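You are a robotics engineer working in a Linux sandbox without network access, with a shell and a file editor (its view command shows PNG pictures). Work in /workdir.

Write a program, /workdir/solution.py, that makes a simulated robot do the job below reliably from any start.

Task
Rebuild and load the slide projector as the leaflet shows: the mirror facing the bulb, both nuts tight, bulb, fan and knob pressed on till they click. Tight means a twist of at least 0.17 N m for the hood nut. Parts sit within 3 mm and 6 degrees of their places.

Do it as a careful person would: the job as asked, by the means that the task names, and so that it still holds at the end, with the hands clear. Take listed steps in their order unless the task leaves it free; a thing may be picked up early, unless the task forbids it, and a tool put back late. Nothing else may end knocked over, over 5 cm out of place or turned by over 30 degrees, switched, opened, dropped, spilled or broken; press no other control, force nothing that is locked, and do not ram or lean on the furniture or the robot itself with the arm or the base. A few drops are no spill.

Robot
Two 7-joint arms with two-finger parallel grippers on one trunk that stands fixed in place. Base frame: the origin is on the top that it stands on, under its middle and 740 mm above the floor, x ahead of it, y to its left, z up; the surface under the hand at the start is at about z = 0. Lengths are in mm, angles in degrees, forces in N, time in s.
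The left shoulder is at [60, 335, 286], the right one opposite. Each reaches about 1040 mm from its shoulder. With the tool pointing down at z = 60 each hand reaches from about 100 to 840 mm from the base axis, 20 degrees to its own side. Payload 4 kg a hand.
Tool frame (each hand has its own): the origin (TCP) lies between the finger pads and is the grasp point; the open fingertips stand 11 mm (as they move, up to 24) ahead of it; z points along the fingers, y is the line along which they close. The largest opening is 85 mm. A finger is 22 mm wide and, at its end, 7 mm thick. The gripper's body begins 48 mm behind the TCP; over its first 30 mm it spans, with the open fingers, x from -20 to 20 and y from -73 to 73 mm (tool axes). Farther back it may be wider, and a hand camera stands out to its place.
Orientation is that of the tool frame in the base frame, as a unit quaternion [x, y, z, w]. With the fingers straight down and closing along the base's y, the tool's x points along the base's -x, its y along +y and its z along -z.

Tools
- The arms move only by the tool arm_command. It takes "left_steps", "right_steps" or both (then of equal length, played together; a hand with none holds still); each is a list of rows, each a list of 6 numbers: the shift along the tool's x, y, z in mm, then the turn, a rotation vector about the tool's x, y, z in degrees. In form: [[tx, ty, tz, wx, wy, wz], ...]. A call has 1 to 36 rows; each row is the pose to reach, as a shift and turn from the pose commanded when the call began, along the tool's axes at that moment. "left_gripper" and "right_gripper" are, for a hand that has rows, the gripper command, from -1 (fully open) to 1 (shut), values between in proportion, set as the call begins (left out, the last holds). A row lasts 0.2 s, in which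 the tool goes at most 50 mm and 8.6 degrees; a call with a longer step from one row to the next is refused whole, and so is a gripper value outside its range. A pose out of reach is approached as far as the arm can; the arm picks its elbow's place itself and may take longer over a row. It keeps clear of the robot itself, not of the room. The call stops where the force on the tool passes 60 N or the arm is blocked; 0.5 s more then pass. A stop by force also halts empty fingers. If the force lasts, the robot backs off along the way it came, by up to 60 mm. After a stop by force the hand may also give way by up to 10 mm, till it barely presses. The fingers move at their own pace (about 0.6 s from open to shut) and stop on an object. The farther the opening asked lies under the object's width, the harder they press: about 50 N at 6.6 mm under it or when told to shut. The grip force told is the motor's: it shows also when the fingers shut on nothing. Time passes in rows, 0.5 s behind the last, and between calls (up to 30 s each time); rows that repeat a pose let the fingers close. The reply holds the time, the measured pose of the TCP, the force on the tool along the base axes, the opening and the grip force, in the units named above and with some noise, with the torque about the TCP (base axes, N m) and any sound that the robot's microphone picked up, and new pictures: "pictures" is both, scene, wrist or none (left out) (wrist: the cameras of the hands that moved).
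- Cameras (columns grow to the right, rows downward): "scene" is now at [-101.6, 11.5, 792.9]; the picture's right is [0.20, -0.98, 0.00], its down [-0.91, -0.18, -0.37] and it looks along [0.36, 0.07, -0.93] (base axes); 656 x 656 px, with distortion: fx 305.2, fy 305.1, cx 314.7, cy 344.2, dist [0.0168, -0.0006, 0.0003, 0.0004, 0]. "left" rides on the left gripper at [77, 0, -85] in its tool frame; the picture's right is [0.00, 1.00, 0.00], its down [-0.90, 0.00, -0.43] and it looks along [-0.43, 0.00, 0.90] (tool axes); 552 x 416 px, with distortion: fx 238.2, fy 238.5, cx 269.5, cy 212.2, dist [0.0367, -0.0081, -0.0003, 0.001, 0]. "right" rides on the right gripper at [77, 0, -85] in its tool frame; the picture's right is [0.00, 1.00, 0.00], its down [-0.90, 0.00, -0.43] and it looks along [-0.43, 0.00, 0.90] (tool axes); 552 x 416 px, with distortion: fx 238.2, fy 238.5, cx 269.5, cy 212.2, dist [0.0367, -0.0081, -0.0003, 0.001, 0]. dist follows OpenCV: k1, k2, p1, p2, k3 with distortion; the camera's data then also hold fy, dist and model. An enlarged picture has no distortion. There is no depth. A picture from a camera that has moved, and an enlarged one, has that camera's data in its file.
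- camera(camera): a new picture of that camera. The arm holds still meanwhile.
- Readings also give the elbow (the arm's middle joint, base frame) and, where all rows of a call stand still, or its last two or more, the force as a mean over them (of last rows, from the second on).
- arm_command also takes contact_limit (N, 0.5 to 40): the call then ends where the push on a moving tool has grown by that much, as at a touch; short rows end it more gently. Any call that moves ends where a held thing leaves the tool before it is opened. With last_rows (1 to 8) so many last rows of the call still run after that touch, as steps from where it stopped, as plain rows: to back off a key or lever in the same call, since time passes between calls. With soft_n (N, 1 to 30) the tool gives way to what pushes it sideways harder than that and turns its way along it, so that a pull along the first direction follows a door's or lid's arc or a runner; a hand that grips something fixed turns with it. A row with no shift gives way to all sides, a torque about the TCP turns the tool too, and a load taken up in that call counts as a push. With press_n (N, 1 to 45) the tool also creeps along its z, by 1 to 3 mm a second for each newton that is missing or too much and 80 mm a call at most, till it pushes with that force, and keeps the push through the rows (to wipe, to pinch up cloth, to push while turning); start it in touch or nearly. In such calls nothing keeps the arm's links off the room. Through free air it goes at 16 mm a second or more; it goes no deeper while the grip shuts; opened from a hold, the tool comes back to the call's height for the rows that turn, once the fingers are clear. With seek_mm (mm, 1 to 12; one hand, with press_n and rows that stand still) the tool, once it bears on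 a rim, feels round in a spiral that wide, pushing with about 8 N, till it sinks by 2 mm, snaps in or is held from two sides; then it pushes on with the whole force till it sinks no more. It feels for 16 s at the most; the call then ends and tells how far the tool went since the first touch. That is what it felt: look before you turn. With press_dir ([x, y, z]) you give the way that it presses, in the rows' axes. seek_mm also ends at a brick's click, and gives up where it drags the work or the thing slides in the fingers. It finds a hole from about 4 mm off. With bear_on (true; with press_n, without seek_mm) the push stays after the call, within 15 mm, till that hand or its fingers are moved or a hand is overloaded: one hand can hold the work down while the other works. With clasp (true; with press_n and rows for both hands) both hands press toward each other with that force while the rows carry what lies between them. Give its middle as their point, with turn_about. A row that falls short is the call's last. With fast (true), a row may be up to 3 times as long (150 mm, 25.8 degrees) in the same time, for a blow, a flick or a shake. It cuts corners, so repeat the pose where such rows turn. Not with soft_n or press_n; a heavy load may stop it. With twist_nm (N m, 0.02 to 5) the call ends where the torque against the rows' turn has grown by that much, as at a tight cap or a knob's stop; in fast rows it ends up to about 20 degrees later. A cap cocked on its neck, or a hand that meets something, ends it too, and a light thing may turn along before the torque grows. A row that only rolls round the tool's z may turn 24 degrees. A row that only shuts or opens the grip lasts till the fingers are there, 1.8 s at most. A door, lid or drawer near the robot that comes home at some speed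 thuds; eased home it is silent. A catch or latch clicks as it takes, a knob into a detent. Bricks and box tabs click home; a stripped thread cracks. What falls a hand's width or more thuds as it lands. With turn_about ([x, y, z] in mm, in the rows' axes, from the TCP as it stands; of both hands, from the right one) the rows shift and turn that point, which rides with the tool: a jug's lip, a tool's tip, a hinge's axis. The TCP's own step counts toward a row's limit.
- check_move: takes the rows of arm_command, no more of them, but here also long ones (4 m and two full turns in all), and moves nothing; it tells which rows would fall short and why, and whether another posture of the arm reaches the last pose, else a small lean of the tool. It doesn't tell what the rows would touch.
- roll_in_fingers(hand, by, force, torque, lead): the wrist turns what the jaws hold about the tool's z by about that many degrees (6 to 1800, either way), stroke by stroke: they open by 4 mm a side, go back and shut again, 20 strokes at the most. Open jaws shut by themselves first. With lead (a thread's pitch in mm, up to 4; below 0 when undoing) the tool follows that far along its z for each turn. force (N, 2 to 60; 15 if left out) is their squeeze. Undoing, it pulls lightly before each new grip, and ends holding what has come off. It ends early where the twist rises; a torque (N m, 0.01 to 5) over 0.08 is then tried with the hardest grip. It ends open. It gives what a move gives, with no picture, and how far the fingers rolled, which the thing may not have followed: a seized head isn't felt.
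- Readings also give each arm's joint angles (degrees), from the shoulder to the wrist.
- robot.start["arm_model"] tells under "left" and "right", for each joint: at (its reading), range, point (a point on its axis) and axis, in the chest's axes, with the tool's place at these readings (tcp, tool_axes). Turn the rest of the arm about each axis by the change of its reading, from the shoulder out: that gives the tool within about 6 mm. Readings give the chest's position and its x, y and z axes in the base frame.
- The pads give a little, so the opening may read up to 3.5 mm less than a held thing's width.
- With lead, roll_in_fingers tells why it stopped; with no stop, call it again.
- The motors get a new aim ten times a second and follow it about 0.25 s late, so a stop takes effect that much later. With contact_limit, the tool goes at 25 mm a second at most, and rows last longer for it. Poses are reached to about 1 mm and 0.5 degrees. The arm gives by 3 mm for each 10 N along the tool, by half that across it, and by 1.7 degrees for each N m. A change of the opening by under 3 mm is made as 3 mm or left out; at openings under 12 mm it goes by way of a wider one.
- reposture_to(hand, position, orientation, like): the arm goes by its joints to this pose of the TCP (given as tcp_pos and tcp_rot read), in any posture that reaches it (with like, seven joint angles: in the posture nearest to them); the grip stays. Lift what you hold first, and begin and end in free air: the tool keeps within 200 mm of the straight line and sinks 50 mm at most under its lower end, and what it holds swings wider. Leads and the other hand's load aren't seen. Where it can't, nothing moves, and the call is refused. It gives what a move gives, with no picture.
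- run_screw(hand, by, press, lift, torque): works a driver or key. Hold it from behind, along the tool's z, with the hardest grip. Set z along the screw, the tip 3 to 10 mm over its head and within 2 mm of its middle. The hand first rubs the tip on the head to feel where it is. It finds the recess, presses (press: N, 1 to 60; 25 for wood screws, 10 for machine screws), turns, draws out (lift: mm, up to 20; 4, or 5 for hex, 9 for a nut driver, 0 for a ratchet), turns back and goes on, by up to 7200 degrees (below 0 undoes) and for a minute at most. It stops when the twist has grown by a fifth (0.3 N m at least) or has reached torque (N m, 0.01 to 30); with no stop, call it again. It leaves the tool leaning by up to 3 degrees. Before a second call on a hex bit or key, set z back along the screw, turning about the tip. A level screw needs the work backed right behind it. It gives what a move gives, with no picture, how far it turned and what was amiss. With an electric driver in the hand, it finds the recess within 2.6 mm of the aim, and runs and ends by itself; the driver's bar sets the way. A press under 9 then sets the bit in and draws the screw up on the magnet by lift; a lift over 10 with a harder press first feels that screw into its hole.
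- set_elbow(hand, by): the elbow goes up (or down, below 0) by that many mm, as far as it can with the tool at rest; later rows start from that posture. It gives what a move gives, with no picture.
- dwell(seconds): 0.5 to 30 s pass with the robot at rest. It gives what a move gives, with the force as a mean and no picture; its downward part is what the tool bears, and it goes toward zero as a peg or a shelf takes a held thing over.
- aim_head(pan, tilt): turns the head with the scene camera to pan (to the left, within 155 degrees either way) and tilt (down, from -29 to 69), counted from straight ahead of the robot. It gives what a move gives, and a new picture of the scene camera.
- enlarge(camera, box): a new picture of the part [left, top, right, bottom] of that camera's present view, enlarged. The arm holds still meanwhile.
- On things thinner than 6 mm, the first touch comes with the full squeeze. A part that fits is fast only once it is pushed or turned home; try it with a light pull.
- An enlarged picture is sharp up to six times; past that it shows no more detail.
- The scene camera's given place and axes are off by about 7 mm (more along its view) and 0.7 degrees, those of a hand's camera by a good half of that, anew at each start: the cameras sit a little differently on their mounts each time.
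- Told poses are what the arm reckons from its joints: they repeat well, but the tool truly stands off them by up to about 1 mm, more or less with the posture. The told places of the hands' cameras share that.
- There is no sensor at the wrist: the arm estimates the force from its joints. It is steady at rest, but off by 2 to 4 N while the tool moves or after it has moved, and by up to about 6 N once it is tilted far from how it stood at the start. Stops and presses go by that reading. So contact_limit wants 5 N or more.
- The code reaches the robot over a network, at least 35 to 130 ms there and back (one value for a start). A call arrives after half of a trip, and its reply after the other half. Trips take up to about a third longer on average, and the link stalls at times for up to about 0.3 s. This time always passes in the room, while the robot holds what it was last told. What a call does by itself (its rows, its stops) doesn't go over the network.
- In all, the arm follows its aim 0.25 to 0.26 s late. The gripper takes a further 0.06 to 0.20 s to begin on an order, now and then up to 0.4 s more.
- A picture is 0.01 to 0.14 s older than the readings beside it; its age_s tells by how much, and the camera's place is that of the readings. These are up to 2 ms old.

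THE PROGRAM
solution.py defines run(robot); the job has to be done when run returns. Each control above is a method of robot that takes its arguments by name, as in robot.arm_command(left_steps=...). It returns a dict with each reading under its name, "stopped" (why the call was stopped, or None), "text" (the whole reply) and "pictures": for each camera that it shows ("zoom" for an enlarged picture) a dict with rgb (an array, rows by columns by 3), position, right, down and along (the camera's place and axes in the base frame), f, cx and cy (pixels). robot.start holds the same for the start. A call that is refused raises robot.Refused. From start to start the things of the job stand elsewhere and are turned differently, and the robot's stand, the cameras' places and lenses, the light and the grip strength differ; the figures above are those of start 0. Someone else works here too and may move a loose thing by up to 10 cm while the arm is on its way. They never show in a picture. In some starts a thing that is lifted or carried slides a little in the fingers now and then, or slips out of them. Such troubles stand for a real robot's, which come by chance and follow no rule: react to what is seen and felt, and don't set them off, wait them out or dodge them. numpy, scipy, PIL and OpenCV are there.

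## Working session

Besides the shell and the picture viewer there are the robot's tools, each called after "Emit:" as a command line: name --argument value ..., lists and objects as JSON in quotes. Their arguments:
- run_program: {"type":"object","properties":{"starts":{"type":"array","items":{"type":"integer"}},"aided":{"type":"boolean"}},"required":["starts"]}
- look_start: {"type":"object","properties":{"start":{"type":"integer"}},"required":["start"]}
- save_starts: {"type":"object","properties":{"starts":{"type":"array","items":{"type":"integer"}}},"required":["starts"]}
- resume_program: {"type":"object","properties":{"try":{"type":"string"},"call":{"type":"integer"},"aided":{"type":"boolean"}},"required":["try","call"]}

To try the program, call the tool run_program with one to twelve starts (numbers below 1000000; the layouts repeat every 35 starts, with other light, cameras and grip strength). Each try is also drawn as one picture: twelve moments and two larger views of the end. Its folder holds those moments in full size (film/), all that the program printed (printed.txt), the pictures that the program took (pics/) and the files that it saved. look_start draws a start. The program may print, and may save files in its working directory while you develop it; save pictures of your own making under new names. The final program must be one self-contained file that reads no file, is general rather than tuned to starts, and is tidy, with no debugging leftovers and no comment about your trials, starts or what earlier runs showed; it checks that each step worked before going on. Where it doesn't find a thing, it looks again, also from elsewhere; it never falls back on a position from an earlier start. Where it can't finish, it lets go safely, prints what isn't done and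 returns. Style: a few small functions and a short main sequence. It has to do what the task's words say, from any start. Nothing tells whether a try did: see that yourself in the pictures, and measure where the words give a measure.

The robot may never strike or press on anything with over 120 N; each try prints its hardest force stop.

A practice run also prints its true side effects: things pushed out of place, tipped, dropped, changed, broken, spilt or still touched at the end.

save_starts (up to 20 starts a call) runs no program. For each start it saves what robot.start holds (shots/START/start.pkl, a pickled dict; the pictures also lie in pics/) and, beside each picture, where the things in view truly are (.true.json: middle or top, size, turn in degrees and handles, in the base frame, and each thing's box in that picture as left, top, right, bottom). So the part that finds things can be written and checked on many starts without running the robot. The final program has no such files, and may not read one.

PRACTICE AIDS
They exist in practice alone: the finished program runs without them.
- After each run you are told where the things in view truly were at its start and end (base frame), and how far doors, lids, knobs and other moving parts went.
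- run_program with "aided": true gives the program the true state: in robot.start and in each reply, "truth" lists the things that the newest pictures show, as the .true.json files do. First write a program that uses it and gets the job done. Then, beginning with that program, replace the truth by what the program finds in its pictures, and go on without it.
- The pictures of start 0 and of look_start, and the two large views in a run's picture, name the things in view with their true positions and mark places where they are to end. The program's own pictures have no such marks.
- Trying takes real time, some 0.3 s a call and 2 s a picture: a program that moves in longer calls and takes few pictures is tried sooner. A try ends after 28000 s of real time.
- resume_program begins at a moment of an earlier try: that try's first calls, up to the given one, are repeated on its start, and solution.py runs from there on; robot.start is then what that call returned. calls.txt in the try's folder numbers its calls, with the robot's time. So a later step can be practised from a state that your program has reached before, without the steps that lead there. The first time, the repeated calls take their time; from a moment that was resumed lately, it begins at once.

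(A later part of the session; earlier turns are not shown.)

Emit:
run_program --starts '[12,13,14,15,16,17]' --aided false

```text
start 12: the program ran to its end; ended at 3206 s after 1115 calls; force stops 0; side effects: none; picture: runs/028_start12/film.png
truly, at the start (base frame, mm): projector body middle [380.0, 75.0, 58.0], turned -99.0 degrees; red-framed mirror middle [181.0, 340.0, 29.0], turned -113.0 degrees; condenser lens middle [210.0, 406.0, 29.0], turned -113.0 degrees; green heat filter middle [195.0, 373.0, 29.0], turned -113.0 degrees; condenser lens middle [167.0, 307.0, 29.0], turned -113.0 degrees; lamp hood middle [383.0, 497.0, 40.0], turned -171.0 degrees; projection lens middle [189.0, 64.0, 23.0], turned -156.0 degrees; slide magazine middle [363.0, -234.0, 13.0], turned -103.0 degrees; white photo slide middle [264.0, -233.0, 31.0], turned -90.0 degrees; blue photo slide middle [264.0, -137.0, 31.0], turned -90.0 degrees; yellow photo slide middle [263.0, -297.0, 31.0], turned -90.0 degrees; green photo slide middle [264.0, -169.0, 31.0], turned -90.0 degrees; red photo slide middle [263.0, -265.0, 31.0], turned -90.0 degrees; orange photo slide middle [264.0, -201.0, 31.0], turned -90.0 degrees; projector bulb middle [474.0, 367.0, 9.0], turned 30.0 degrees; orange fan middle [226.0, 530.0, 16.0], turned -131.0 degrees
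truly, at the end (base frame, mm): 
bulb: the bulb is not in the fingers
magazine: it slipped out of the fingers
magazine: the magazine is not to be seen
magazine: the magazine is not to be seen
magazine: it does not show in the fingers
magazine: it does not show in the fingers
magazine: it does not show in the fingers
magazine: it does not show in the fingers
magazine: it does not show in the fingers
magazine: it does not show in the fingers
Stopped, as the magazine is not in its place. Not done: magazine, white slide, blue slide, yellow slide, green slide, red slide, orange slide.

start 13: the program ran to its end; ended at 1484 s after 477 calls; force stops 0; side effects: none; picture: runs/028_start13/film.png
truly, at the start (base frame, mm): projector body middle [326.0, 132.0, 58.0], turned -90.0 degrees; red-framed mirror middle [183.0, 362.0, 29.0], turned -121.0 degrees; condenser lens middle [220.0, 424.0, 29.0], turned -121.0 degrees; green heat filter middle [202.0, 393.0, 29.0], turned -121.0 degrees; condenser lens middle [165.0, 332.0, 29.0], turned -121.0 degrees; lamp hood middle [502.0, 403.0, 40.0], turned -168.0 degrees; projection lens middle [340.0, -389.0, 23.0], turned 78.0 degrees; slide magazine middle [162.0, 1.0, 13.0], turned -112.0 degrees; white photo slide middle [317.0, -183.0, 31.0], turned -79.0 degrees; blue photo slide middle [299.0, -89.0, 31.0], turned -79.0 degrees; yellow photo slide middle [329.0, -246.0, 31.0], turned -79.0 degrees; green photo slide middle [305.0, -120.0, 31.0], turned -79.0 degrees; red photo slide middle [323.0, -215.0, 31.0], turned -79.0 degrees; orange photo slide middle [311.0, -152.0, 31.0], turned -79.0 degrees; projector bulb middle [255.0, 540.0, 9.0], turned -150.0 degrees; orange fan middle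 [353.0, 440.0, 16.0], turned -83.0 degrees
truly, at the end (base frame, mm): projector body middle [326.0, 132.0, 58.0], turned -90.0 degrees; condenser lens middle [366.0, 104.0, 63.0], turned -91.0 degrees; green heat filter middle [366.0, 128.0, 63.0], turned -90.0 degrees; lamp hood middle [366.0, 184.0, 80.0], turned -90.0 degrees; projection lens middle [365.0, 29.0, 64.0], turned -90.0 degrees; slide magazine middle [270.0, 167.0, 53.0], turned -90.0 degrees; white photo slide middle [271.0, 212.0, 69.0], turned -90.0 degrees; blue photo slide middle [271.0, 194.0, 69.0], turned -90.0 degrees; yellow photo slide middle [271.0, 176.0, 69.0], turned -90.0 degrees; green photo slide middle [271.0, 158.0, 69.0], turned -90.0 degrees; red photo slide middle [271.0, 140.0, 69.0], turned -90.0 degrees; orange photo slide middle [271.0, 122.0, 69.0], turned -90.0 degrees; projector bulb middle [366.0, 180.0, 63.0], turned 71.0 degrees; orange fan middle [366.0, 247.0, 60.0], turned -90.0 degrees; focus knob middle [270.0, 32.0, 53.0], turned -101.0 degrees; hood nut middle [400.0, 266.0, 109.0], turned 117.0 degrees

start 14: the program ran to its end; ended at 1572 s after 493 calls; force stops 0; side effects: none; picture: runs/028_start14/film.png
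truly, at the start (base frame, mm): projector body middle [239.0, 107.0, 58.0], turned -5.0 degrees; red-framed mirror middle [183.0, 336.0, 29.0], turned -88.0 degrees; condenser lens middle [180.0, 408.0, 29.0], turned -88.0 degrees; green heat filter middle [182.0, 372.0, 29.0], turned -88.0 degrees; condenser lens middle [184.0, 301.0, 29.0], turned -88.0 degrees; lamp hood middle [494.0, 456.0, 40.0], turned 39.0 degrees; projection lens middle [417.0, -383.0, 23.0], turned 5.0 degrees; slide magazine middle [378.0, -282.0, 13.0], turned 155.0 degrees; white photo slide middle [256.0, -173.0, 31.0], turned -85.0 degrees; blue photo slide middle [248.0, -77.0, 31.0], turned -85.0 degrees; yellow photo slide middle [261.0, -236.0, 31.0], turned -85.0 degrees; green photo slide middle [251.0, -109.0, 31.0], turned -85.0 degrees; red photo slide middle [259.0, -204.0, 31.0], turned -85.0 degrees; orange photo slide middle [253.0, -141.0, 31.0], turned -85.0 degrees; orange fan middle [25.0, 431.0, 16.0], turned 98.0 degrees; focus knob middle [163.0, -48.0, 9.0], turned -153.0 degrees
truly, at the end (base frame, mm): projector body middle [239.0, 107.0, 58.0], turned -5.0 degrees; green heat filter middle [247.0, 147.0, 63.0], turned 175.0 degrees; condenser lens middle [271.0, 144.0, 63.0], turned 175.0 degrees; lamp hood middle [191.0, 152.0, 80.0], turned -5.0 degrees; projection lens middle [344.0, 138.0, 64.0], turned -5.0 degrees; slide magazine middle [200.0, 54.0, 53.0], turned 175.0 degrees; white photo slide middle [155.0, 58.0, 69.0], turned -5.0 degrees; blue photo slide middle [173.0, 56.0, 69.0], turned -6.0 degrees; yellow photo slide middle [191.0, 55.0, 69.0], turned -5.0 degrees; green photo slide middle [209.0, 53.0, 69.0], turned -6.0 degrees; red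 photo slide middle [227.0, 51.0, 69.0], turned -5.0 degrees; orange photo slide middle [245.0, 50.0, 69.0], turned -5.0 degrees; focus knob middle [334.0, 43.0, 53.0], turned -126.0 degrees; hood nut middle [113.0, 193.0, 109.0], turned 80.0 degrees; hood nut middle [256.0, 109.0, 109.0], turned 112.0 degrees
bulb: the bulb is not in the fingers

start 15: the program ran to its end; ended at 1872 s after 675 calls; force stops 0; side effects: none; picture: runs/028_start15/film.png
truly, at the start (base frame, mm): projector body middle [267.0, 29.0, 58.0], turned -4.0 degrees; red-framed mirror middle [168.0, 237.0, 29.0], turned -108.0 degrees; condenser lens middle [190.0, 306.0, 29.0], turned -108.0 degrees; green heat filter middle [179.0, 272.0, 29.0], turned -108.0 degrees; condenser lens middle [157.0, 203.0, 29.0], turned -108.0 degrees; lamp hood middle [555.0, 420.0, 40.0], turned -140.0 degrees; projection lens middle [557.0, -232.0, 23.0], turned 29.0 degrees; slide magazine middle [343.0, -150.0, 13.0], turned 85.0 degrees; white photo slide middle [253.0, -252.0, 31.0], turned -83.0 degrees; blue photo slide middle [241.0, -157.0, 31.0], turned -83.0 degrees; yellow photo slide middle [261.0, -316.0, 31.0], turned -83.0 degrees; green photo slide middle [245.0, -189.0, 31.0], turned -83.0 degrees; red photo slide middle [257.0, -284.0, 31.0], turned -83.0 degrees; orange photo slide middle [249.0, -221.0, 31.0], turned -83.0 degrees; projector bulb middle [329.0, 218.0, 9.0], turned -127.0 degrees; orange fan middle [260.0, 435.0, 16.0], turned 147.0 degrees
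truly, at the end (base frame, mm): projector body middle [267.0, 29.0, 58.0], turned -4.0 degrees; lamp hood middle [218.0, 71.0, 80.0], turned -4.0 degrees; projection lens middle [370.0, 62.0, 64.0], turned -4.0 degrees; slide magazine middle [229.0, -25.0, 53.0], turned 176.0 degrees; white photo slide middle [184.0, -23.0, 69.0], turned -4.0 degrees; blue photo slide middle [202.0, -24.0, 69.0], turned -4.0 degrees; yellow photo slide middle [220.0, -25.0, 69.0], turned -3.0 degrees; green photo slide middle [238.0, -26.0, 69.0], turned -4.0 degrees; red photo slide middle [256.0, -27.0, 69.0], turned -4.0 degrees; orange photo slide middle [274.0, -28.0, 69.0], turned -4.0 degrees; projector bulb middle [221.0, 72.0, 63.0], turned 82.0 degrees; orange fan middle [154.0, 76.0, 60.0], turned 86.0 degrees; focus knob middle [363.0, -33.0, 53.0], turned 65.0 degrees; hood nut middle [138.0, 111.0, 109.0], turned -74.0 degrees; hood nut middle [283.0, 31.0, 109.0], turned 71.0 degrees
front condenser: the front condenser does not go home
hood: it slipped out of the fingers
rear nut: it slipped out of the fingers
rear nut: it slipped out of the fingers

start 16: the program ran to its end; ended at 1702 s after 601 calls; force stops 0; side effects: none; picture: runs/028_start16/film.png
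truly, at the start (base frame, mm): projector body middle [284.0, -52.0, 58.0], turned -1.0 degrees; red-framed mirror middle [186.0, 314.0, 29.0], turned -125.0 degrees; condenser lens middle [227.0, 373.0, 29.0], turned -125.0 degrees; green heat filter middle [206.0, 343.0, 29.0], turned -125.0 degrees; condenser lens middle [165.0, 284.0, 29.0], turned -125.0 degrees; lamp hood middle [131.0, 161.0, 40.0], turned -3.0 degrees; projection lens middle [317.0, -241.0, 23.0], turned 13.0 degrees; slide magazine middle [239.0, -481.0, 13.0], turned 99.0 degrees; white photo slide middle [168.0, -295.0, 31.0], turned -82.0 degrees; blue photo slide middle [155.0, -200.0, 31.0], turned -82.0 degrees; yellow photo slide middle [177.0, -358.0, 31.0], turned -82.0 degrees; green photo slide middle [160.0, -231.0, 31.0], turned -82.0 degrees; red photo slide middle [173.0, -326.0, 31.0], turned -82.0 degrees; orange photo slide middle [164.0, -263.0, 31.0], turned -82.0 degrees; projector bulb middle [388.0, 177.0, 9.0], turned 94.0 degrees; orange fan middle [343.0, 95.0, 16.0], turned -160.0 degrees
truly, at the end (base frame, mm): projector body middle [284.0, -52.0, 58.0], turned -1.0 degrees; condenser lens middle [313.0, -12.0, 63.0], turned -2.0 degrees; lamp hood middle [233.0, -11.0, 80.0], turned -1.0 degrees; projection lens middle [386.0, -14.0, 64.0], turned -1.0 degrees; slide magazine middle [249.0, -108.0, 53.0], turned 179.0 degrees; white photo slide middle [204.0, -106.0, 69.0], turned -1.0 degrees; blue photo slide middle [222.0, -107.0, 69.0], turned -1.0 degrees; yellow photo slide middle [240.0, -107.0, 69.0], turned -1.0 degrees; green photo slide middle [258.0, -107.0, 69.0], turned -1.0 degrees; red photo slide middle [276.0, -108.0, 69.0], turned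 -1.0 degrees; orange photo slide middle [294.0, -108.0, 69.0], turned 179.0 degrees; projector bulb middle [237.0, -11.0, 63.0], turned 90.0 degrees; orange fan middle [170.0, -10.0, 60.0], turned -136.0 degrees; focus knob middle [383.0, -109.0, 53.0], turned 43.0 degrees; hood nut middle [151.0, 24.0, 109.0], turned -122.0 degrees; hood nut middle [300.0, -50.0, 109.0], turned 151.0 degrees
white slide: the white slide does not go home
white slide: the white slide is not to be seen

start 17: the program ran to its end; ended at 1679 s after 539 calls; force stops 0; side effects: none; picture: runs/028_start17/film.png
truly, at the start (base frame, mm): projector body middle [251.0, 75.0, 58.0], turned -142.0 degrees; red-framed mirror middle [252.0, 381.0, 29.0], turned -92.0 degrees; condenser lens middle [254.0, 453.0, 29.0], turned -92.0 degrees; green heat filter middle [253.0, 417.0, 29.0], turned -92.0 degrees; condenser lens middle [251.0, 345.0, 29.0], turned -92.0 degrees; lamp hood middle [544.0, 412.0, 40.0], turned -55.0 degrees; projection lens middle [531.0, -262.0, 23.0], turned -129.0 degrees; slide magazine middle [362.0, -218.0, 13.0], turned 77.0 degrees; white photo slide middle [245.0, -233.0, 31.0], turned -102.0 degrees; blue photo slide middle [266.0, -139.0, 31.0], turned -102.0 degrees; yellow photo slide middle [231.0, -295.0, 31.0], turned -102.0 degrees; green photo slide middle [259.0, -170.0, 31.0], turned -102.0 degrees; red photo slide middle [238.0, -264.0, 31.0], turned -102.0 degrees; orange photo slide middle [252.0, -201.0, 31.0], turned -102.0 degrees; projector bulb middle [159.0, 329.0, 9.0], turned -50.0 degrees; orange fan middle [397.0, 521.0, 16.0], turned 15.0 degrees
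truly, at the end (base frame, mm): projector body middle [251.0, 75.0, 58.0], turned -142.0 degrees; red-framed mirror middle [336.0, 90.0, 63.0], turned -142.0 degrees; condenser lens middle [292.0, 56.0, 63.0], turned -142.0 degrees; green heat filter middle [272.0, 41.0, 63.0], turned -143.0 degrees; condenser lens middle [253.0, 27.0, 63.0], turned -142.0 degrees; lamp hood middle [317.0, 75.0, 80.0], turned -142.0 degrees; projection lens middle [196.0, -18.0, 64.0], turned -142.0 degrees; slide magazine middle [245.0, 142.0, 53.0], turned -142.0 degrees; white photo slide middle [281.0, 170.0, 69.0], turned -142.0 degrees; blue photo slide middle [267.0, 159.0, 69.0], turned -142.0 degrees; yellow photo slide middle [252.0, 148.0, 69.0], turned 38.0 degrees; green photo slide middle [239.0, 136.0, 69.0], turned 38.0 degrees; red photo slide middle [224.0, 125.0, 69.0], turned 38.0 degrees; orange photo slide middle [209.0, 114.0, 69.0], turned -142.0 degrees; orange fan middle [367.0, 114.0, 60.0], turned -52.0 degrees; focus knob middle [138.0, 58.0, 53.0], turned 45.0 degrees
```

```bash
cd /workdir; ./lg 028_start12 '^plan magazine' | grep -v '^marks\|^match\|^there\|^pin\|^truth' | head -70
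```

```text
plan magazine 4.51 0.21 left 0 0 
refit magazine 1.49 [ 1.02 -0.16 -0.22] [-0. 0. 0.13] [72]
trouble magazine it slipped out of the fingers [] 
locate magazine 0.56 69.05 [305.3 76.1 48.2 0. 0. 87.8] [73]
locate magazine 0.74 17.25 [307.6 76.5 50.4 75.6 -78.4 -65.6] [74]
plan magazine inf inf left 0 0 
drag magazine left [ 299.3 82.5 101.9 -155.9 90. 0. ] [ 22.5 -39. 0. 0. 0. 0. ] 
locate magazine 0.70 43.89 [339. 53.4 46.8 59.4 -55.1 -86.8] [75]
locate magazine 0.40 17.70 [318.3 55.8 61.6 99.2 60.8 73.6] [76]
locate magazine 0.41 25.57 [315.8 51.8 40.3 -0. -0. 85.5] [77]
locate magazine 0.73 16.64 [318.2 55.6 45.3 -69.3 -70. 58.4] [78]
plan magazine inf inf left 0 0 
drag magazine left [ 312.5 49.7 97.1 -155.9 90. 0. ] [ 0. 45. 0. 0. 0. 0.] 
locate magazine 0.49 30.72 [319.5 75.7 48.2 0. -0. 80.5] [79]
locate magazine 0.62 27.56 [ 348.8 72.3 55.2 -103.3 -33.7 92.2] [80]
locate magazine 0.54 32.35 [297. 77.7 45.5 63.9 54.1 66.9] [81]
locate magazine 0.46 6.07 [319.4 74.9 48.2 -0. -0. 80.5] [82]
locate magazine 0.61 inf [320.1 70.4 62.2 106.4 41.4 82.5] [83]
trouble magazine the magazine is not to be seen ['magazine'] 
locate magazine 0.51 50.76 [ 311.7 79.4 82.7 -103.2 119.8 -34.1] [84]
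locate magazine 0.59 26.80 [287.6 79.4 46.9 78.8 68.1 57.6] [85]
locate magazine 0.45 37.20 [323.3 75.1 59.8 22.4 -25.8 -97.3] [86]
locate magazine 0.71 32.55 [316.3 74.4 51.6 -72.9 86.2 -69.1] [87]
plan magazine inf inf left 0 0 
drag magazine left [ 325.2 84.7 103.3 -173.9 46.6 0. ] [39. 22.5 0. 0. 0. 0. ] 
locate magazine 0.38 23.57 [320.1 87.8 58.2 -39. 34.4 -96.6] [88]
locate magazine 0.45 28.02 [298.4 100.3 41.6 71. 67.5 56.5] [89]
locate magazine 0.43 30.77 [335.5 83.3 56.3 5.3 -63.6 -77.4] [90]
locate magazine 0.61 19.15 [329.5 85.5 48.8 68.1 -86.8 -65.1] [91]
plan magazine inf inf left 0 0 
drag magazine left [ 321.7 95.2 99.3 -173.9 46.6 0. ] [-39. -22.5 0. 0. 0. 0. ] 
locate magazine 0.55 1.07 [328.8 86.1 48.8 67.2 -88. -65.2] [92]
locate magazine 0.59 inf [336.1 85.4 65.7 38.4 -68.2 -38.5] [93]
locate magazine 0.52 16.63 [328.6 85.3 49.3 67. -88.2 -65.2] [94]
locate magazine 0.61 23.95 [296.1 85.3 42.7 70.1 64.9 56.8] [95]
plan magazine inf inf left 0 0 
drag magazine left [ 305.5 78.7 95.9 -155.9 90. 0. ] [ -0. -45. 0. 0. 0. 0.] 
locate magazine 0.72 28.17 [298. 59. 44.1 76.8 56.7 69. ] [96]
locate magazine 0.41 25.35 [ 334.2 50.1 66.9 94.6 -104.6 -57.8] [97]
locate magazine 0.38 22.15 [327.1 53.3 40.3 0. -0. 78.1] [98]
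locate magazine 0.54 17.33 [316.5 54.1 62. -79.4 100.9 -49.3] [99]
locate magazine 0.38 11.57 [317.1 58.6 39.9 41.7 46.5 50.8] [100]
trouble magazine the magazine is not to be seen ['magazine'] 
locate magazine 0.65 30.53 [318.7 56.3 42.6 -60.4 -61.8 60.3] [101]
locate magazine 0.44 19.28 [322.3 51.6 40.3 -0. 0. 83.9] [102]
locate magazine 0.46 30.30 [333.9 58.1 60.9 49.1 -60.2 -49. ] [103]
locate magazine 0.51 33.35 [351.4 49.9 58.4 -77.3 -48. 81.1] [104]
locate magazine 0.77 33.13 [323.9 54.6 45.9 72.1 -74.4 -80.4] [105]
plan magazine inf inf left 0 0 
drag magazine left [ 318.3 66.1 99.8 -173.9 46.6 0. ] [-22.5 39. 0. 0. 0. 0. ] 
locate magazine 0.45 16.07 [329.3 59.7 61.7 49. -59.7 -50.6] [106]
locate magazine 0.36 16.14 [324.7 54.9 45.4 72.2 -73.8 -80.3] [107]
locate magazine 0.46 4.80 [321.7 56.9 48.6 71.9 -74.1 -80.1] [108]
locate magazine 0.60 inf [323.2 58.5 55.6 -98.5 56.9 -94.7] [109]
locate magazine 0.62 27.26 [320.3 57.3 47.3 72.7 -76. -80. ] [110]
plan magazine inf inf left 0 0 
drag magazine right [314. 69.1 101. 155.9 90. -0. ] [-45. 0. 0. 0. 0. 0.] 
locate magazine 0.71 30.22 [290.9 56.9 44.2 73.8 -71.4 -75.4] [111]
locate magazine 0.83 0.48 [291.5 56.8 45. 74.9 -72.9 -73.9] [112]
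plan magazine inf inf left 0 0 
drag magazine left [ 283.6 68.9 98.3 -155.9 90. 0. ] [-45. 0. 0. 0. 0. 0.] 
locate magazine 0.93 41.25 [252.5 59.4 27.9 64.3 -77. -76.6] [113]
plan magazine inf inf left 0 0 
drag magazine left [ 243.6 69. 80.4 -155.9 90. 0. ] [-39. 22.5 0. 0. 0. 0. ] 
locate magazine 0.70 49.75 [209.8 82.4 28.1 -64.4 -54.7 65.3] [114]
locate magazine 0.86 7.51 [215.3 81. 28.1 -74. -62. 61.6] [115]
plan magazine inf inf left 0 0 
drag magazine left [ 205.9 73. 80.6 -155.9 90. 0. ] [-39. 22.5 0. 0. 0. 0. ] 
locate magazine 0.88 55.01 [152.3 107.4 27.4 -64.3 76.3 -76.6] [116]
plan magazine inf inf left 0 0 
```

View /workdir/runs/028_start12/film.png

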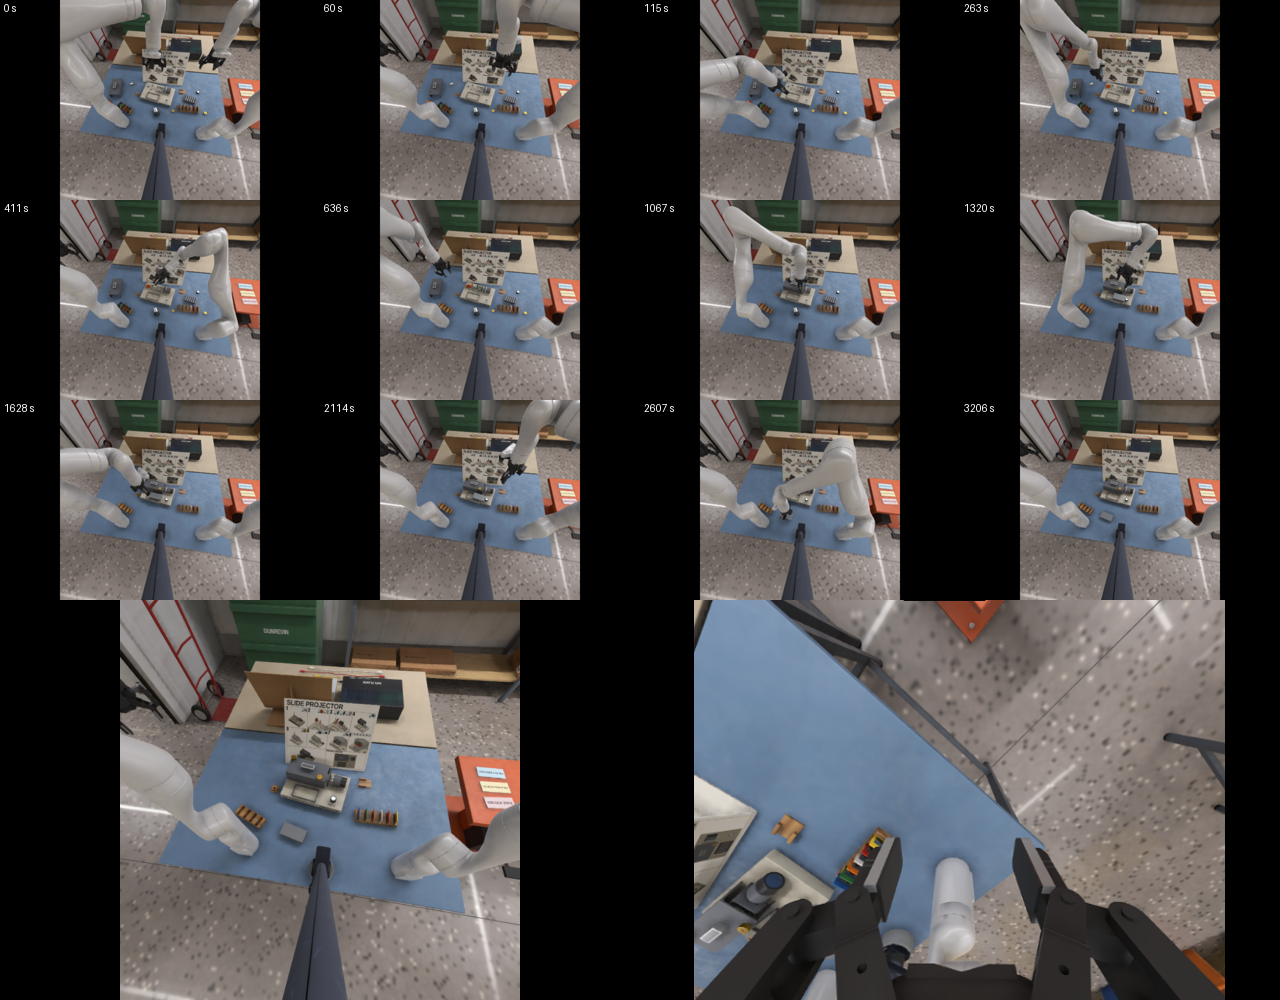

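```bash
cd /workdir; ./lg 028_start12 '\[116\]' | grep -v '^marks\|^match\|^there\|^pin\|^truth' | head -24; sed -n '/^plan magazine 4.51/,/^trouble/p' runs/028_start12/log.txt | cut -c1-250; ./dm 028_start12 1 0.9 73 74 116; ls runs/028_start12/dbg | grep -c .
```

```text
locate magazine 0.88 55.01 [152.3 107.4 27.4 -64.3 76.3 -76.6] [116]
plan magazine inf inf left 0 0 
drag magazine left [ 167.7 112.3 79.9 -155.9 90. 0. ] [ 0. 45. 0. 0. 0. 0.] 
locate magazine 0.87 30.19 [177.6 149.9 27. -72. -59.3 62.1] [117]
plan magazine inf inf left 0 0 
drag magazine left [ 168.7 135.9 81.9 -150.1 86.6 15.8] [-45. 0. 0. 0. 0. 0.] 
locate magazine 0.80 42.77 [134.9 149.7 27.3 -72.7 -58.6 60.5] [118]
plan magazine inf inf left 0 0 
drag magazine left [ 125.7 135.9 82.1 -150.1 86.6 15.8] [ 39. -22.5 0. 0. 0. 0. ] 
locate magazine 0.60 15.77 [138.8 138.5 -0.1 -0. 0. 76.4] [119]
locate magazine 0.57 0.91 [138.2 137.8 -0.3 -0. -0. 76.4] [120]
locate magazine 0.59 0.39 [138.2 138.2 -0.2 0. -0. 76.5] [121]
locate magazine 0.59 0.66 [138.3 137.5 -0.2 -0. -0. 76.4] [122]
locate magazine 0.59 0.16 [138.3 137.4 -0.3 -0. -0. 76.4] [123]
plan magazine 4.55 0.44 right 0 0 
refit magazine 0.59 [-0.55 -0.55 -0.09] [ 0.02 -0.01 -0.35] [124]
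held magazine 0.30 [-0.42 -0.26 0.05 -0.04 0.64 0.1 ] [125]
trouble magazine it does not show in the fingers [] 
locate magazine 0.58 24.05 [138.8 137.7 -0.2 -0. -0. 75.9] [126]
locate magazine 0.60 0.87 [139.1 138.5 -0.2 -0. -0. 75.9] [127]
locate magazine 0.63 20.13 [130.4 141.2 34.5 -97.5 125.2 -32.9] [128]
locate magazine 0.61 20.50 [138.9 138. -0. -0. -0. 75.9] [129]
plan magazine 7.53 3.42 right 0 0 
refit magazine 0.59 [-0.57 -0.17 -0.13] [ 0.02 -0.01 -0.01] [130]
plan magazine 4.51 0.21 left 0 0 
   #366 t=1219.9 arm_command right 34 [-512.7   -4.7 -301.2    0.    -0.3  128.2]  -> [301.8, -599.4, 401.0] F[1.5, 3.1, 0.9] o0.0 q[-50   7  -1  82   0  91   0] 
   #367 t=1227.7 arm_command left 33 [-582.2  600.2  262.1   -0.1   -0.1  151.7] {'left_gripper': -0.6494117647058821} -> [360.8, -234.0, 137.1] F[-0.6, 2.0, -0.6] o70.4 q[ 52  56 -26  52  22  76  30] 
refit magazine 1.49 [ 1.02 -0.16 -0.22] [-0.    0.    0.13] [72]
   #369 t=1230.3 arm_command left 7 [-0.7 -2.6 74.9  0.2  0.1 -0.2]  -> [363.1, -234.2, 62.3] F[-0.2, -0.9, 0.1] o70.4 q[ 52  60 -24  58  23  66  29] 
   #370 t=1231.3 arm_command left 2 [-0.6 -0.   0.1 -0.3 -0.2  0. ] {'contact_limit': 10} -> [363.9, -232.8, 62.3] F[-0.9, -3.7, -2.0] o70.4 q[ 52  61 -24  57  23  67  29] 
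   #371 t=1233.3 arm_command left 7 [ 1.1  0.5 25.1 -0.1  0.2  0. ] {'contact_limit': 8} -> [362.8, -234.0, 37.0] F[-2.2, 0.9, -0.7] o70.4 q[ 52  63 -24  57  23  64  29] 
   #372 t=1234.9 arm_command left 3 [0. 0. 0. 0. 0. 0.] {'left_gripper': 1.0} -> [363.4, -233.8, 37.4] F[-0.8, -1.4, 0.6] o56.8 q[ 52  62 -24  58  23  64  29] 
   #373 t=1237.9 arm_command left 12 [  0.1   0.2 -30.    0.   -0.    0. ] {'contact_limit': 14} -> [363.4, -233.9, 67.7] F[-1.1, -0.5, -2.2] o56.8 q[ 52  60 -24  56  22  67  30] 
   #374 t=1243.8 arm_command left 31 [-335.8  110.9  -69.7    0.     0.    -3.3]  -> [347.8, 76.9, 169.4] F[-1.5, -2.1, 0.7] o0.0 q[ 16  21 -32 113  16  46  44] ['stopped in row 26 (left hand): the held thing left the tool; the commanded pose is now 
trouble magazine it slipped out of the fingers [] 
316
```

View /workdir/tmp/m.jpg

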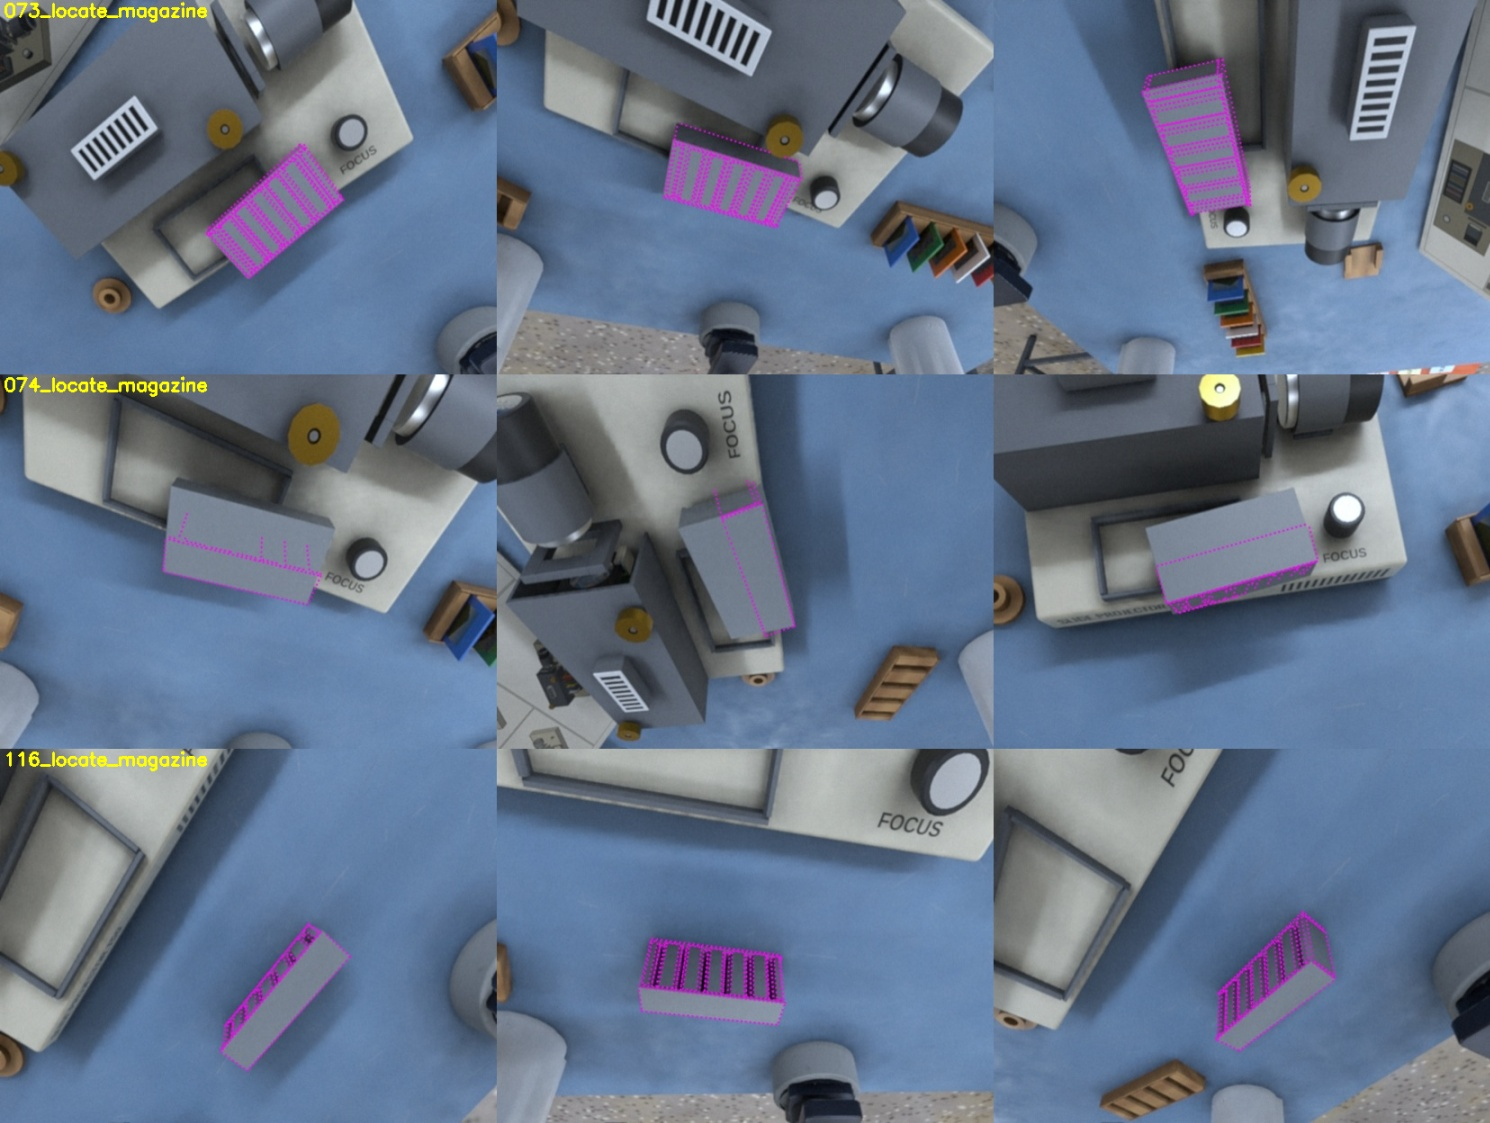

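```bash
cd /workdir; cat src/c_vision.py
```

```text
# ---------------------------------------------------------------- pictures

CAMERA = shift(77, 0, -85) @ turn(y=-25.55) @ turn(z=90)
RANDOM = np.random.default_rng(0)
PAINTS = {  # mean and spread of brightness, warmth and greenness, counted from the blue mat's
    'any': (0, 99, 0, 99, 0, 99), 'mat': (-.1, .5, 0, .1, 0, .04),
    'beige': (.15, .4, .5, .06, .03, .03), 'paper': (.2, .6, .45, .08, .02, .04),
    'grey': (-.35, .35, .31, .06, -.01, .03), 'pale': (0, .3, .32, .06, 0, .03), 'black': (-1.1, .45, .35, .2, -.01, .05),
    'white': (.3, .45, .44, .12, 0, .04), 'cream': (.5, .3, .47, .08, .03, .03), 'steel': (.25, .55, .37, .12, 0, .03),
    'wood': (-.4, .45, 1, .17, .04, .05), 'brass': (0, .8, 1.3, .55, .3, .14), 'orange': (-.5, .6, 1.8, .35, .03, .1),
    'green': (-.6, .6, .45, .25, .38, .16), 'red': (-.6, .6, 1.35, .25, -.28, .12),
    'blue': (-.5, .6, -.4, .25, -.08, .08), 'yellow': (-.2, .6, 1.7, .35, .42, .14), 'glare': (.85, .3, .45, .2, .05, .08),
    'sky': (-.1, .6, -.1, .3, 0, .08), 'hill': (-1.2, .6, .6, .3, .2, .15), 'dull': (-1.2, .45, .55, .3, 0, .06),
    'shine': (0, 99, 0, 99, 0, 99)}


def paint_numbers(paints):
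    return np.array([list(PAINTS).index(paint) for paint in paints], int)


def tones(rgb):
    """Brightness, warmth and greenness of colours."""
    return np.log(rgb + 6) @ np.float32([[1 / 3, 1, -.5], [1 / 3, 0, 1], [1 / 3, -1, -.5]])


def mat_tone(pictures):
    """The tone of the mat, the bluest thing in pictures of the table."""
    seen = np.vstack([tones(picture.rgb[::8, ::8]).reshape(-1, 3) for picture in pictures])
    return np.median(seen[seen[:, 1] < np.percentile(seen[:, 1], 35)], 0)


class Picture:
    """An enlarged picture of a hand camera, with the state of the hand that carried it."""

    def __init__(self, data, arm):
        self.arm, self.f, self.centre = arm, data['f'], np.array([data['cx'], data['cy']])
        self.rgb = cv2.GaussianBlur(data['rgb'].astype(np.float32), (0, 0), .8)
        axes = np.eye(4)
        axes[:3, :3] = Rotation.from_matrix(np.transpose([data['right'], data['down'], data['along']])).as_matrix()
        self.tool = at(arm.pose[:3, 3], axes @ inv(CAMERA))
        self.fingers = union(block(*box, 'any') for box in hand_boxes(arm.opening)[[0, 1, 2, 4, 5, 6]] + [-1, 1] * 3)
        self.expect([])

    @property
    def view(self):
        """From the base frame to the camera's."""
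        return inv(self.tool @ self.arm.eye)

    @cached_property
    def fits(self):
        """How well each paint fits each pixel, from 0 to 255."""
        seen = tones(self.rgb) - self.arm.mat
        seen[..., 0] = np.maximum(seen[..., 0], -1.3)
        fits = {name: np.uint8(255 * np.exp(-np.square((seen - paint[::2]) / paint[1::2]) @ np.float32([.3] * 3)))
                for name, paint in zip(PAINTS, np.float32(list(PAINTS.values())))}
        fits['brass'], fits['shine'] = np.maximum(fits['brass'], fits['glare'] // 5 * 4), 255 - fits['dull']
        return np.array(list(fits.values()))

    def fit(self, paints):
        return self.fits[paint_numbers(paints)].max(0) / np.float32(255)

    def explained(self, row, column, paint=None):
        """How well a paint, else the expected one, fits at these pixels, from 0 to 1."""
        return self.fits[self.paint[row, column] if paint is None else paint, row, column] / np.float32(255)

    def surprise(self, paints, size):
        """How much better than what was expected these paints fit in a spot of some size round each pixel."""
        better = np.maximum(self.fit(paints) - self.explained(*np.indices(self.paint.shape, sparse=True)), 0)
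        blur = size * self.f / inv(self.view)[2, 3] / 4
        return cv2.GaussianBlur(better, (0, 0), blur) - cv2.GaussianBlur(better, (0, 0), 2.5 * blur) / 2

    def pixels(self, points):
        return points[..., :2] / np.maximum(points[..., 2:], 1) * self.f + self.centre

    def inside(self, pixels):
        height, width = self.rgb.shape[:2]
        return (pixels[..., 0] > 2) & (pixels[..., 1] > 2) & (pixels[..., 0] < width - 3) & (pixels[..., 1] < height - 3)

    def lookup(self, points):
        """The rows and columns of points in the camera's frame, and whether they are in free sight."""
        pixels = self.pixels(points)
        inside = self.inside(pixels)
        column, row = np.moveaxis((pixels * inside[..., None] + .5).astype(int), -1, 0)
        return row, column, inside & (points[..., 2] < self.depth[row, column] + 2)

    def expect(self, shapes):
        """Draw the depth and the paint that the fingers and these shapes in the base frame should show."""
        size = np.array(self.rgb.shape[1::-1])
        self.depth, self.paint = np.full(size[::-1], 1e4, np.float32), np.zeros(size[::-1], np.uint8)
        seen = union([self.fingers.moved(self.tool), *shapes]).moved(self.view)
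        corners, distance = self.pixels(seen.quads), (seen.normals * seen.quads[:, 0]).sum(1)
        low, high = np.clip(corners.min(1), 0, size).astype(int), np.clip(corners.max(1) + 2, 0, size).astype(int)
        for i in np.flatnonzero((distance < -.1) & (high > low).all(1) & (seen.quads[..., 2].min(1) > 5)):
            area = np.s_[low[i, 1]:high[i, 1], low[i, 0]:high[i, 0]]
            row, column = np.ogrid[area]
            slope = seen.normals[i] @ [[1, 0, -self.centre[0]], [0, 1, -self.centre[1]], [0, 0, self.f]]
            depth = distance[i] * self.f / np.minimum(slope[0] * column + slope[1] * row + slope[2], -1e-6)
            mask = cv2.fillConvexPoly(np.zeros(depth.shape, np.uint8), np.int32((corners[i] - low[i]) * 16), 1, shift=4)
            mask = (mask > 0) & (depth < self.depth[area])
            self.depth[area][mask], self.paint[area][mask] = depth[mask], list(PAINTS).index(seen.paints[i])


def hidden(points, shape):
    """Which points the shape hides from a camera at the origin."""
    depth = (shape.normals * shape.quads[:, 0]).sum(1)
    quads, normals, depth = shape.quads[depth < 0], shape.normals[depth < 0], depth[depth < 0]
    behind = (1 - depth / np.minimum(points @ normals.T, -1e-9)) * norm(points, axis=1)[:, None] > .4
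    for i in range(4):
        behind &= points @ np.cross(quads[:, i], quads[:, i - 3]).T <= 1e-7
    return behind.any(1)


def outline(picture, shape, T):
    """Points on the edges of shape that show when it is at T in the camera's frame, and the normals there."""
    seen = shape.moved(T)
    facing = -(seen.sides * seen.edges[:, :1]).sum(2) / norm(seen.edges[:, :1], axis=2)
    shows = (facing.prod(1) < 0) | shape.marked & (facing.min(1) > .06)
    edges = seen.edges[shows & (seen.edges[:, :, 2].min(1) > 20)]
    ends = picture.pixels(edges)
    run = ends[:, 1] - ends[:, 0]
    length = np.r_[0, np.cumsum(norm(run, axis=1))]
    marks = np.arange(2, length[-1], 5)
    edge = np.searchsorted(length, marks) - 1
    share = ((marks - length[edge]) / np.diff(length)[edge])[:, None]
    points = edges[edge, 0] * (1 - share) + edges[edge, 1] * share
    keep = np.flatnonzero(picture.lookup(points)[2])
    keep = keep[~hidden(points[keep], seen)]
    run = run[edge[keep]]
    return apply(inv(T), points[keep]), run[:, ::-1] * [1, -1] / norm(run, axis=1, keepdims=True)


def nearest_edges(picture, pixels, across, reach):
    """How far across from each pixel the picture has an edge, and how clear that edge is."""
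    steps = np.arange(-reach - 1.5, reach + 1.6, .5)
    line = pixels[:, None] + across[:, None] * steps[:, None]
    along = across[:, None, ::-1] * [1.5, -1.5]
    colours = sum(cv2.remap(picture.rgb, (line + k * along).astype(np.float32), None, cv2.INTER_LINEAR,
                            borderMode=cv2.BORDER_REPLICATE) for k in (-1, 0, 1)) / 3
    slope = norm(colours[:, 4:] - colours[:, :-4], axis=2)
    before, here, after = slope[:, :-2], slope[:, 1:-1], slope[:, 2:]
    merit = (here > before) * (here >= after) * np.sqrt(here) * np.exp(-(steps[3:-3] / reach) ** 2)
    best = np.arange(len(pixels)), merit.argmax(1)
    offset = steps[3:-3][best[1]] + .25 * (before - after)[best] / np.minimum((before - 2 * here + after)[best], -1e-6)
    return offset, np.clip((here[best] - 5) / 12, 0, 1) * (merit[best] > 0)


def align(shape, pictures, place, spread, reaches):
    """Fit the edges of shape to the pictures.

    place(x, picture) is the shape's pose in the camera's frame, for parameters x that lie within about
    spread of zero. reaches are the distances in mm to look for edges, round by round. Gives x, its
    covariance and the share of the outline that was found.
    """
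    x, prior = np.zeros(len(spread)), np.diag(1. / np.square(spread))
    for reach in reaches:
        rows = []
        for picture in pictures:
            points, across = outline(picture, shape, place(x, picture))
            if len(points):
                seen = apply(place(x, picture), points)
                pixels = picture.pixels(seen)
                span = np.clip(reach * picture.f / np.median(seen[:, 2]), 2, 30)
                slopes = [((picture.pixels(apply(place(x + step, picture), points)) - pixels) * across).sum(1) * 1e3
                          for step in np.eye(len(x)) * 1e-3]
                rows.append(np.c_[(*slopes, *nearest_edges(picture, pixels, across, span), [span] * len(points))])
        if not rows:
            return x, inv(prior), 0
        rows = np.vstack(rows)
        J, (offset, clear, span), step = rows[:, :-3], rows[:, -3:].T, 0 * x
        for k in range(8):
            weight = clear / (1 + ((offset - J @ step) / (span * (.25 + .5 ** (k + 1)))) ** 2) ** 2 / 4
            certainty = J.T @ (J * weight[:, None]) + prior
            step = np.linalg.solve(certainty, J.T @ (weight * offset) - prior @ x)
        x = x + step
    return x, inv(certainty), (clear * (abs(offset - J @ step) < span / 2)).sum() / (len(clear) + 8)


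def likeness(shape, poses, pictures, count, exact=False):
    """For each pose, how much better the shape there explains the pictures' colours than what was expected."""
    points, normals, paints = shape.scatter(count)
    points, normals, paints = (a[paints != 'any'] for a in (np.float32(points), np.float32(normals), paints))
    paints = paint_numbers(paints)
    gain, weight = np.zeros((2, len(poses)))
    for picture in pictures:
        T = np.float32(picture.view @ poses)
        near = np.flatnonzero(picture.inside(picture.pixels(T[:, :3, :3] @ points.mean(0) + T[:, :3, 3])) | (len(T) < 999))
        R = T[near, :3, :3].transpose(0, 2, 1)
        seen = points @ R + T[near, None, :3, 3]
        row, column, free = picture.lookup(seen)
        if exact:
            free &= [~hidden(S, shape.moved(U)) for S, U in zip(seen, T)]
        facing = np.maximum(-(normals @ R * seen).sum(2) / np.maximum(seen[..., 2], 1), 0) * free
        better = (picture.explained(row, column, paints) - picture.explained(row, column)) * (picture.paint[row, column] > 0)
        gain[near] += (facing * better).sum(1)
        weight[near] += facing.sum(1)
    return gain / (weight + .05 * len(points) * min(len(pictures), 3))


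def spill(shape, poses, pictures):
    """For each pose, how much of what lies just outside the shape's outline is not as expected."""
    compass = np.array([(np.cos(a), np.sin(a)) for a in np.arange(.1, 6.3, np.pi / 6)])
    odd, total = np.zeros((2, len(poses)))
    for picture in pictures:
        T = picture.view @ poses
        seen = shape.corners @ T[:, :3, :3].transpose(0, 2, 1) + T[:, None, :3, 3]
        rim = np.take_along_axis(seen, (picture.pixels(seen) @ compass.T).argmax(1)[..., None], 1)
        row, column, free = picture.lookup(rim + np.c_[compass * 4, [0] * len(compass)])
        odd += (free * (1 - picture.explained(row, column))).sum(1)
        total += free.sum(1)
    return (odd + 1) / (total + 2)


def jitter(poses, middle, spread):
    """The poses, shifted and turned at random about the shape's middle along the base's axes."""
    steps = RANDOM.normal(size=(len(poses), 6)) * spread
    R = Rotation.from_rotvec(steps[:, 3:], degrees=True).as_matrix() @ poses[:, :3, :3]
    poses = poses.copy()
    poses[:, :3, 3] += steps[:, :3] + (poses[:, :3, :3] - R) @ middle
    poses[:, :3, :3] = R
    return poses


def distinct(poses, rating, middle, gap, count):
    """The best poses, leaving out near copies of better ones."""
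    places, best, left = poses[:, :3, :3] @ middle + poses[:, :3, 3], [], np.argsort(-rating)
    while len(left) and len(best) < count:
        best.append(left[0])
        turned = norm(poses[left, :3, :3] - poses[left[0], :3, :3], axis=(1, 2)) > 1
        left = left[turned | (norm(places[left] - places[left[0]], axis=1) > gap)]
    return poses[best]


def search(shape, seeds, pictures, spread):
    """The likeliest few poses of shape, bred from the seeds by steps of about spread."""
    middle = shape.corners.mean(0)
    for count, keep in ((16, 15000), (80, 900)):
        if len(seeds) > keep:
            parts = np.array_split(seeds, len(seeds) * count // 99999 + 1)
            seeds = seeds[np.argsort(-np.concatenate([likeness(shape, part, pictures, count) for part in parts]))[:keep]]

    def rate(poses):
        return likeness(shape, poses, pictures, 400) - spill(shape, poses, pictures) / 2

    poses = np.float64(distinct(seeds, rate(seeds), middle, 4 * spread[0], 10))
    for scale in (1, 1, .6, .6, .3, .3, .15):
        brood = jitter(np.repeat(poses, 30, 0), middle, np.multiply(spread, scale))
        brood[::30] = poses
        rating = rate(brood).reshape(-1, 30)
        poses = brood[np.arange(0, len(brood), 30) + rating.argmax(1)]
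    return distinct(poses, rating.max(1), middle, 2 * spread[0], 4)


def vote(points, pictures, measure):
    """What the image measure(picture) tells of each point, on the whole, in the pictures that show it."""
    total, count = np.zeros((2, *points.shape[:-1]))
    for picture in pictures:
        row, column, free = picture.lookup(apply(picture.view, points))
        total += free * measure(picture)[row, column]
        count += free
    return total / (count + 1)


def grid(low, high, step, z=0):
    x, y = np.meshgrid(np.arange(low[0], high[0], step), np.arange(low[1], high[1], step), indexing='ij')
    return np.stack([x, y, np.full(x.shape, z)], -1)
```

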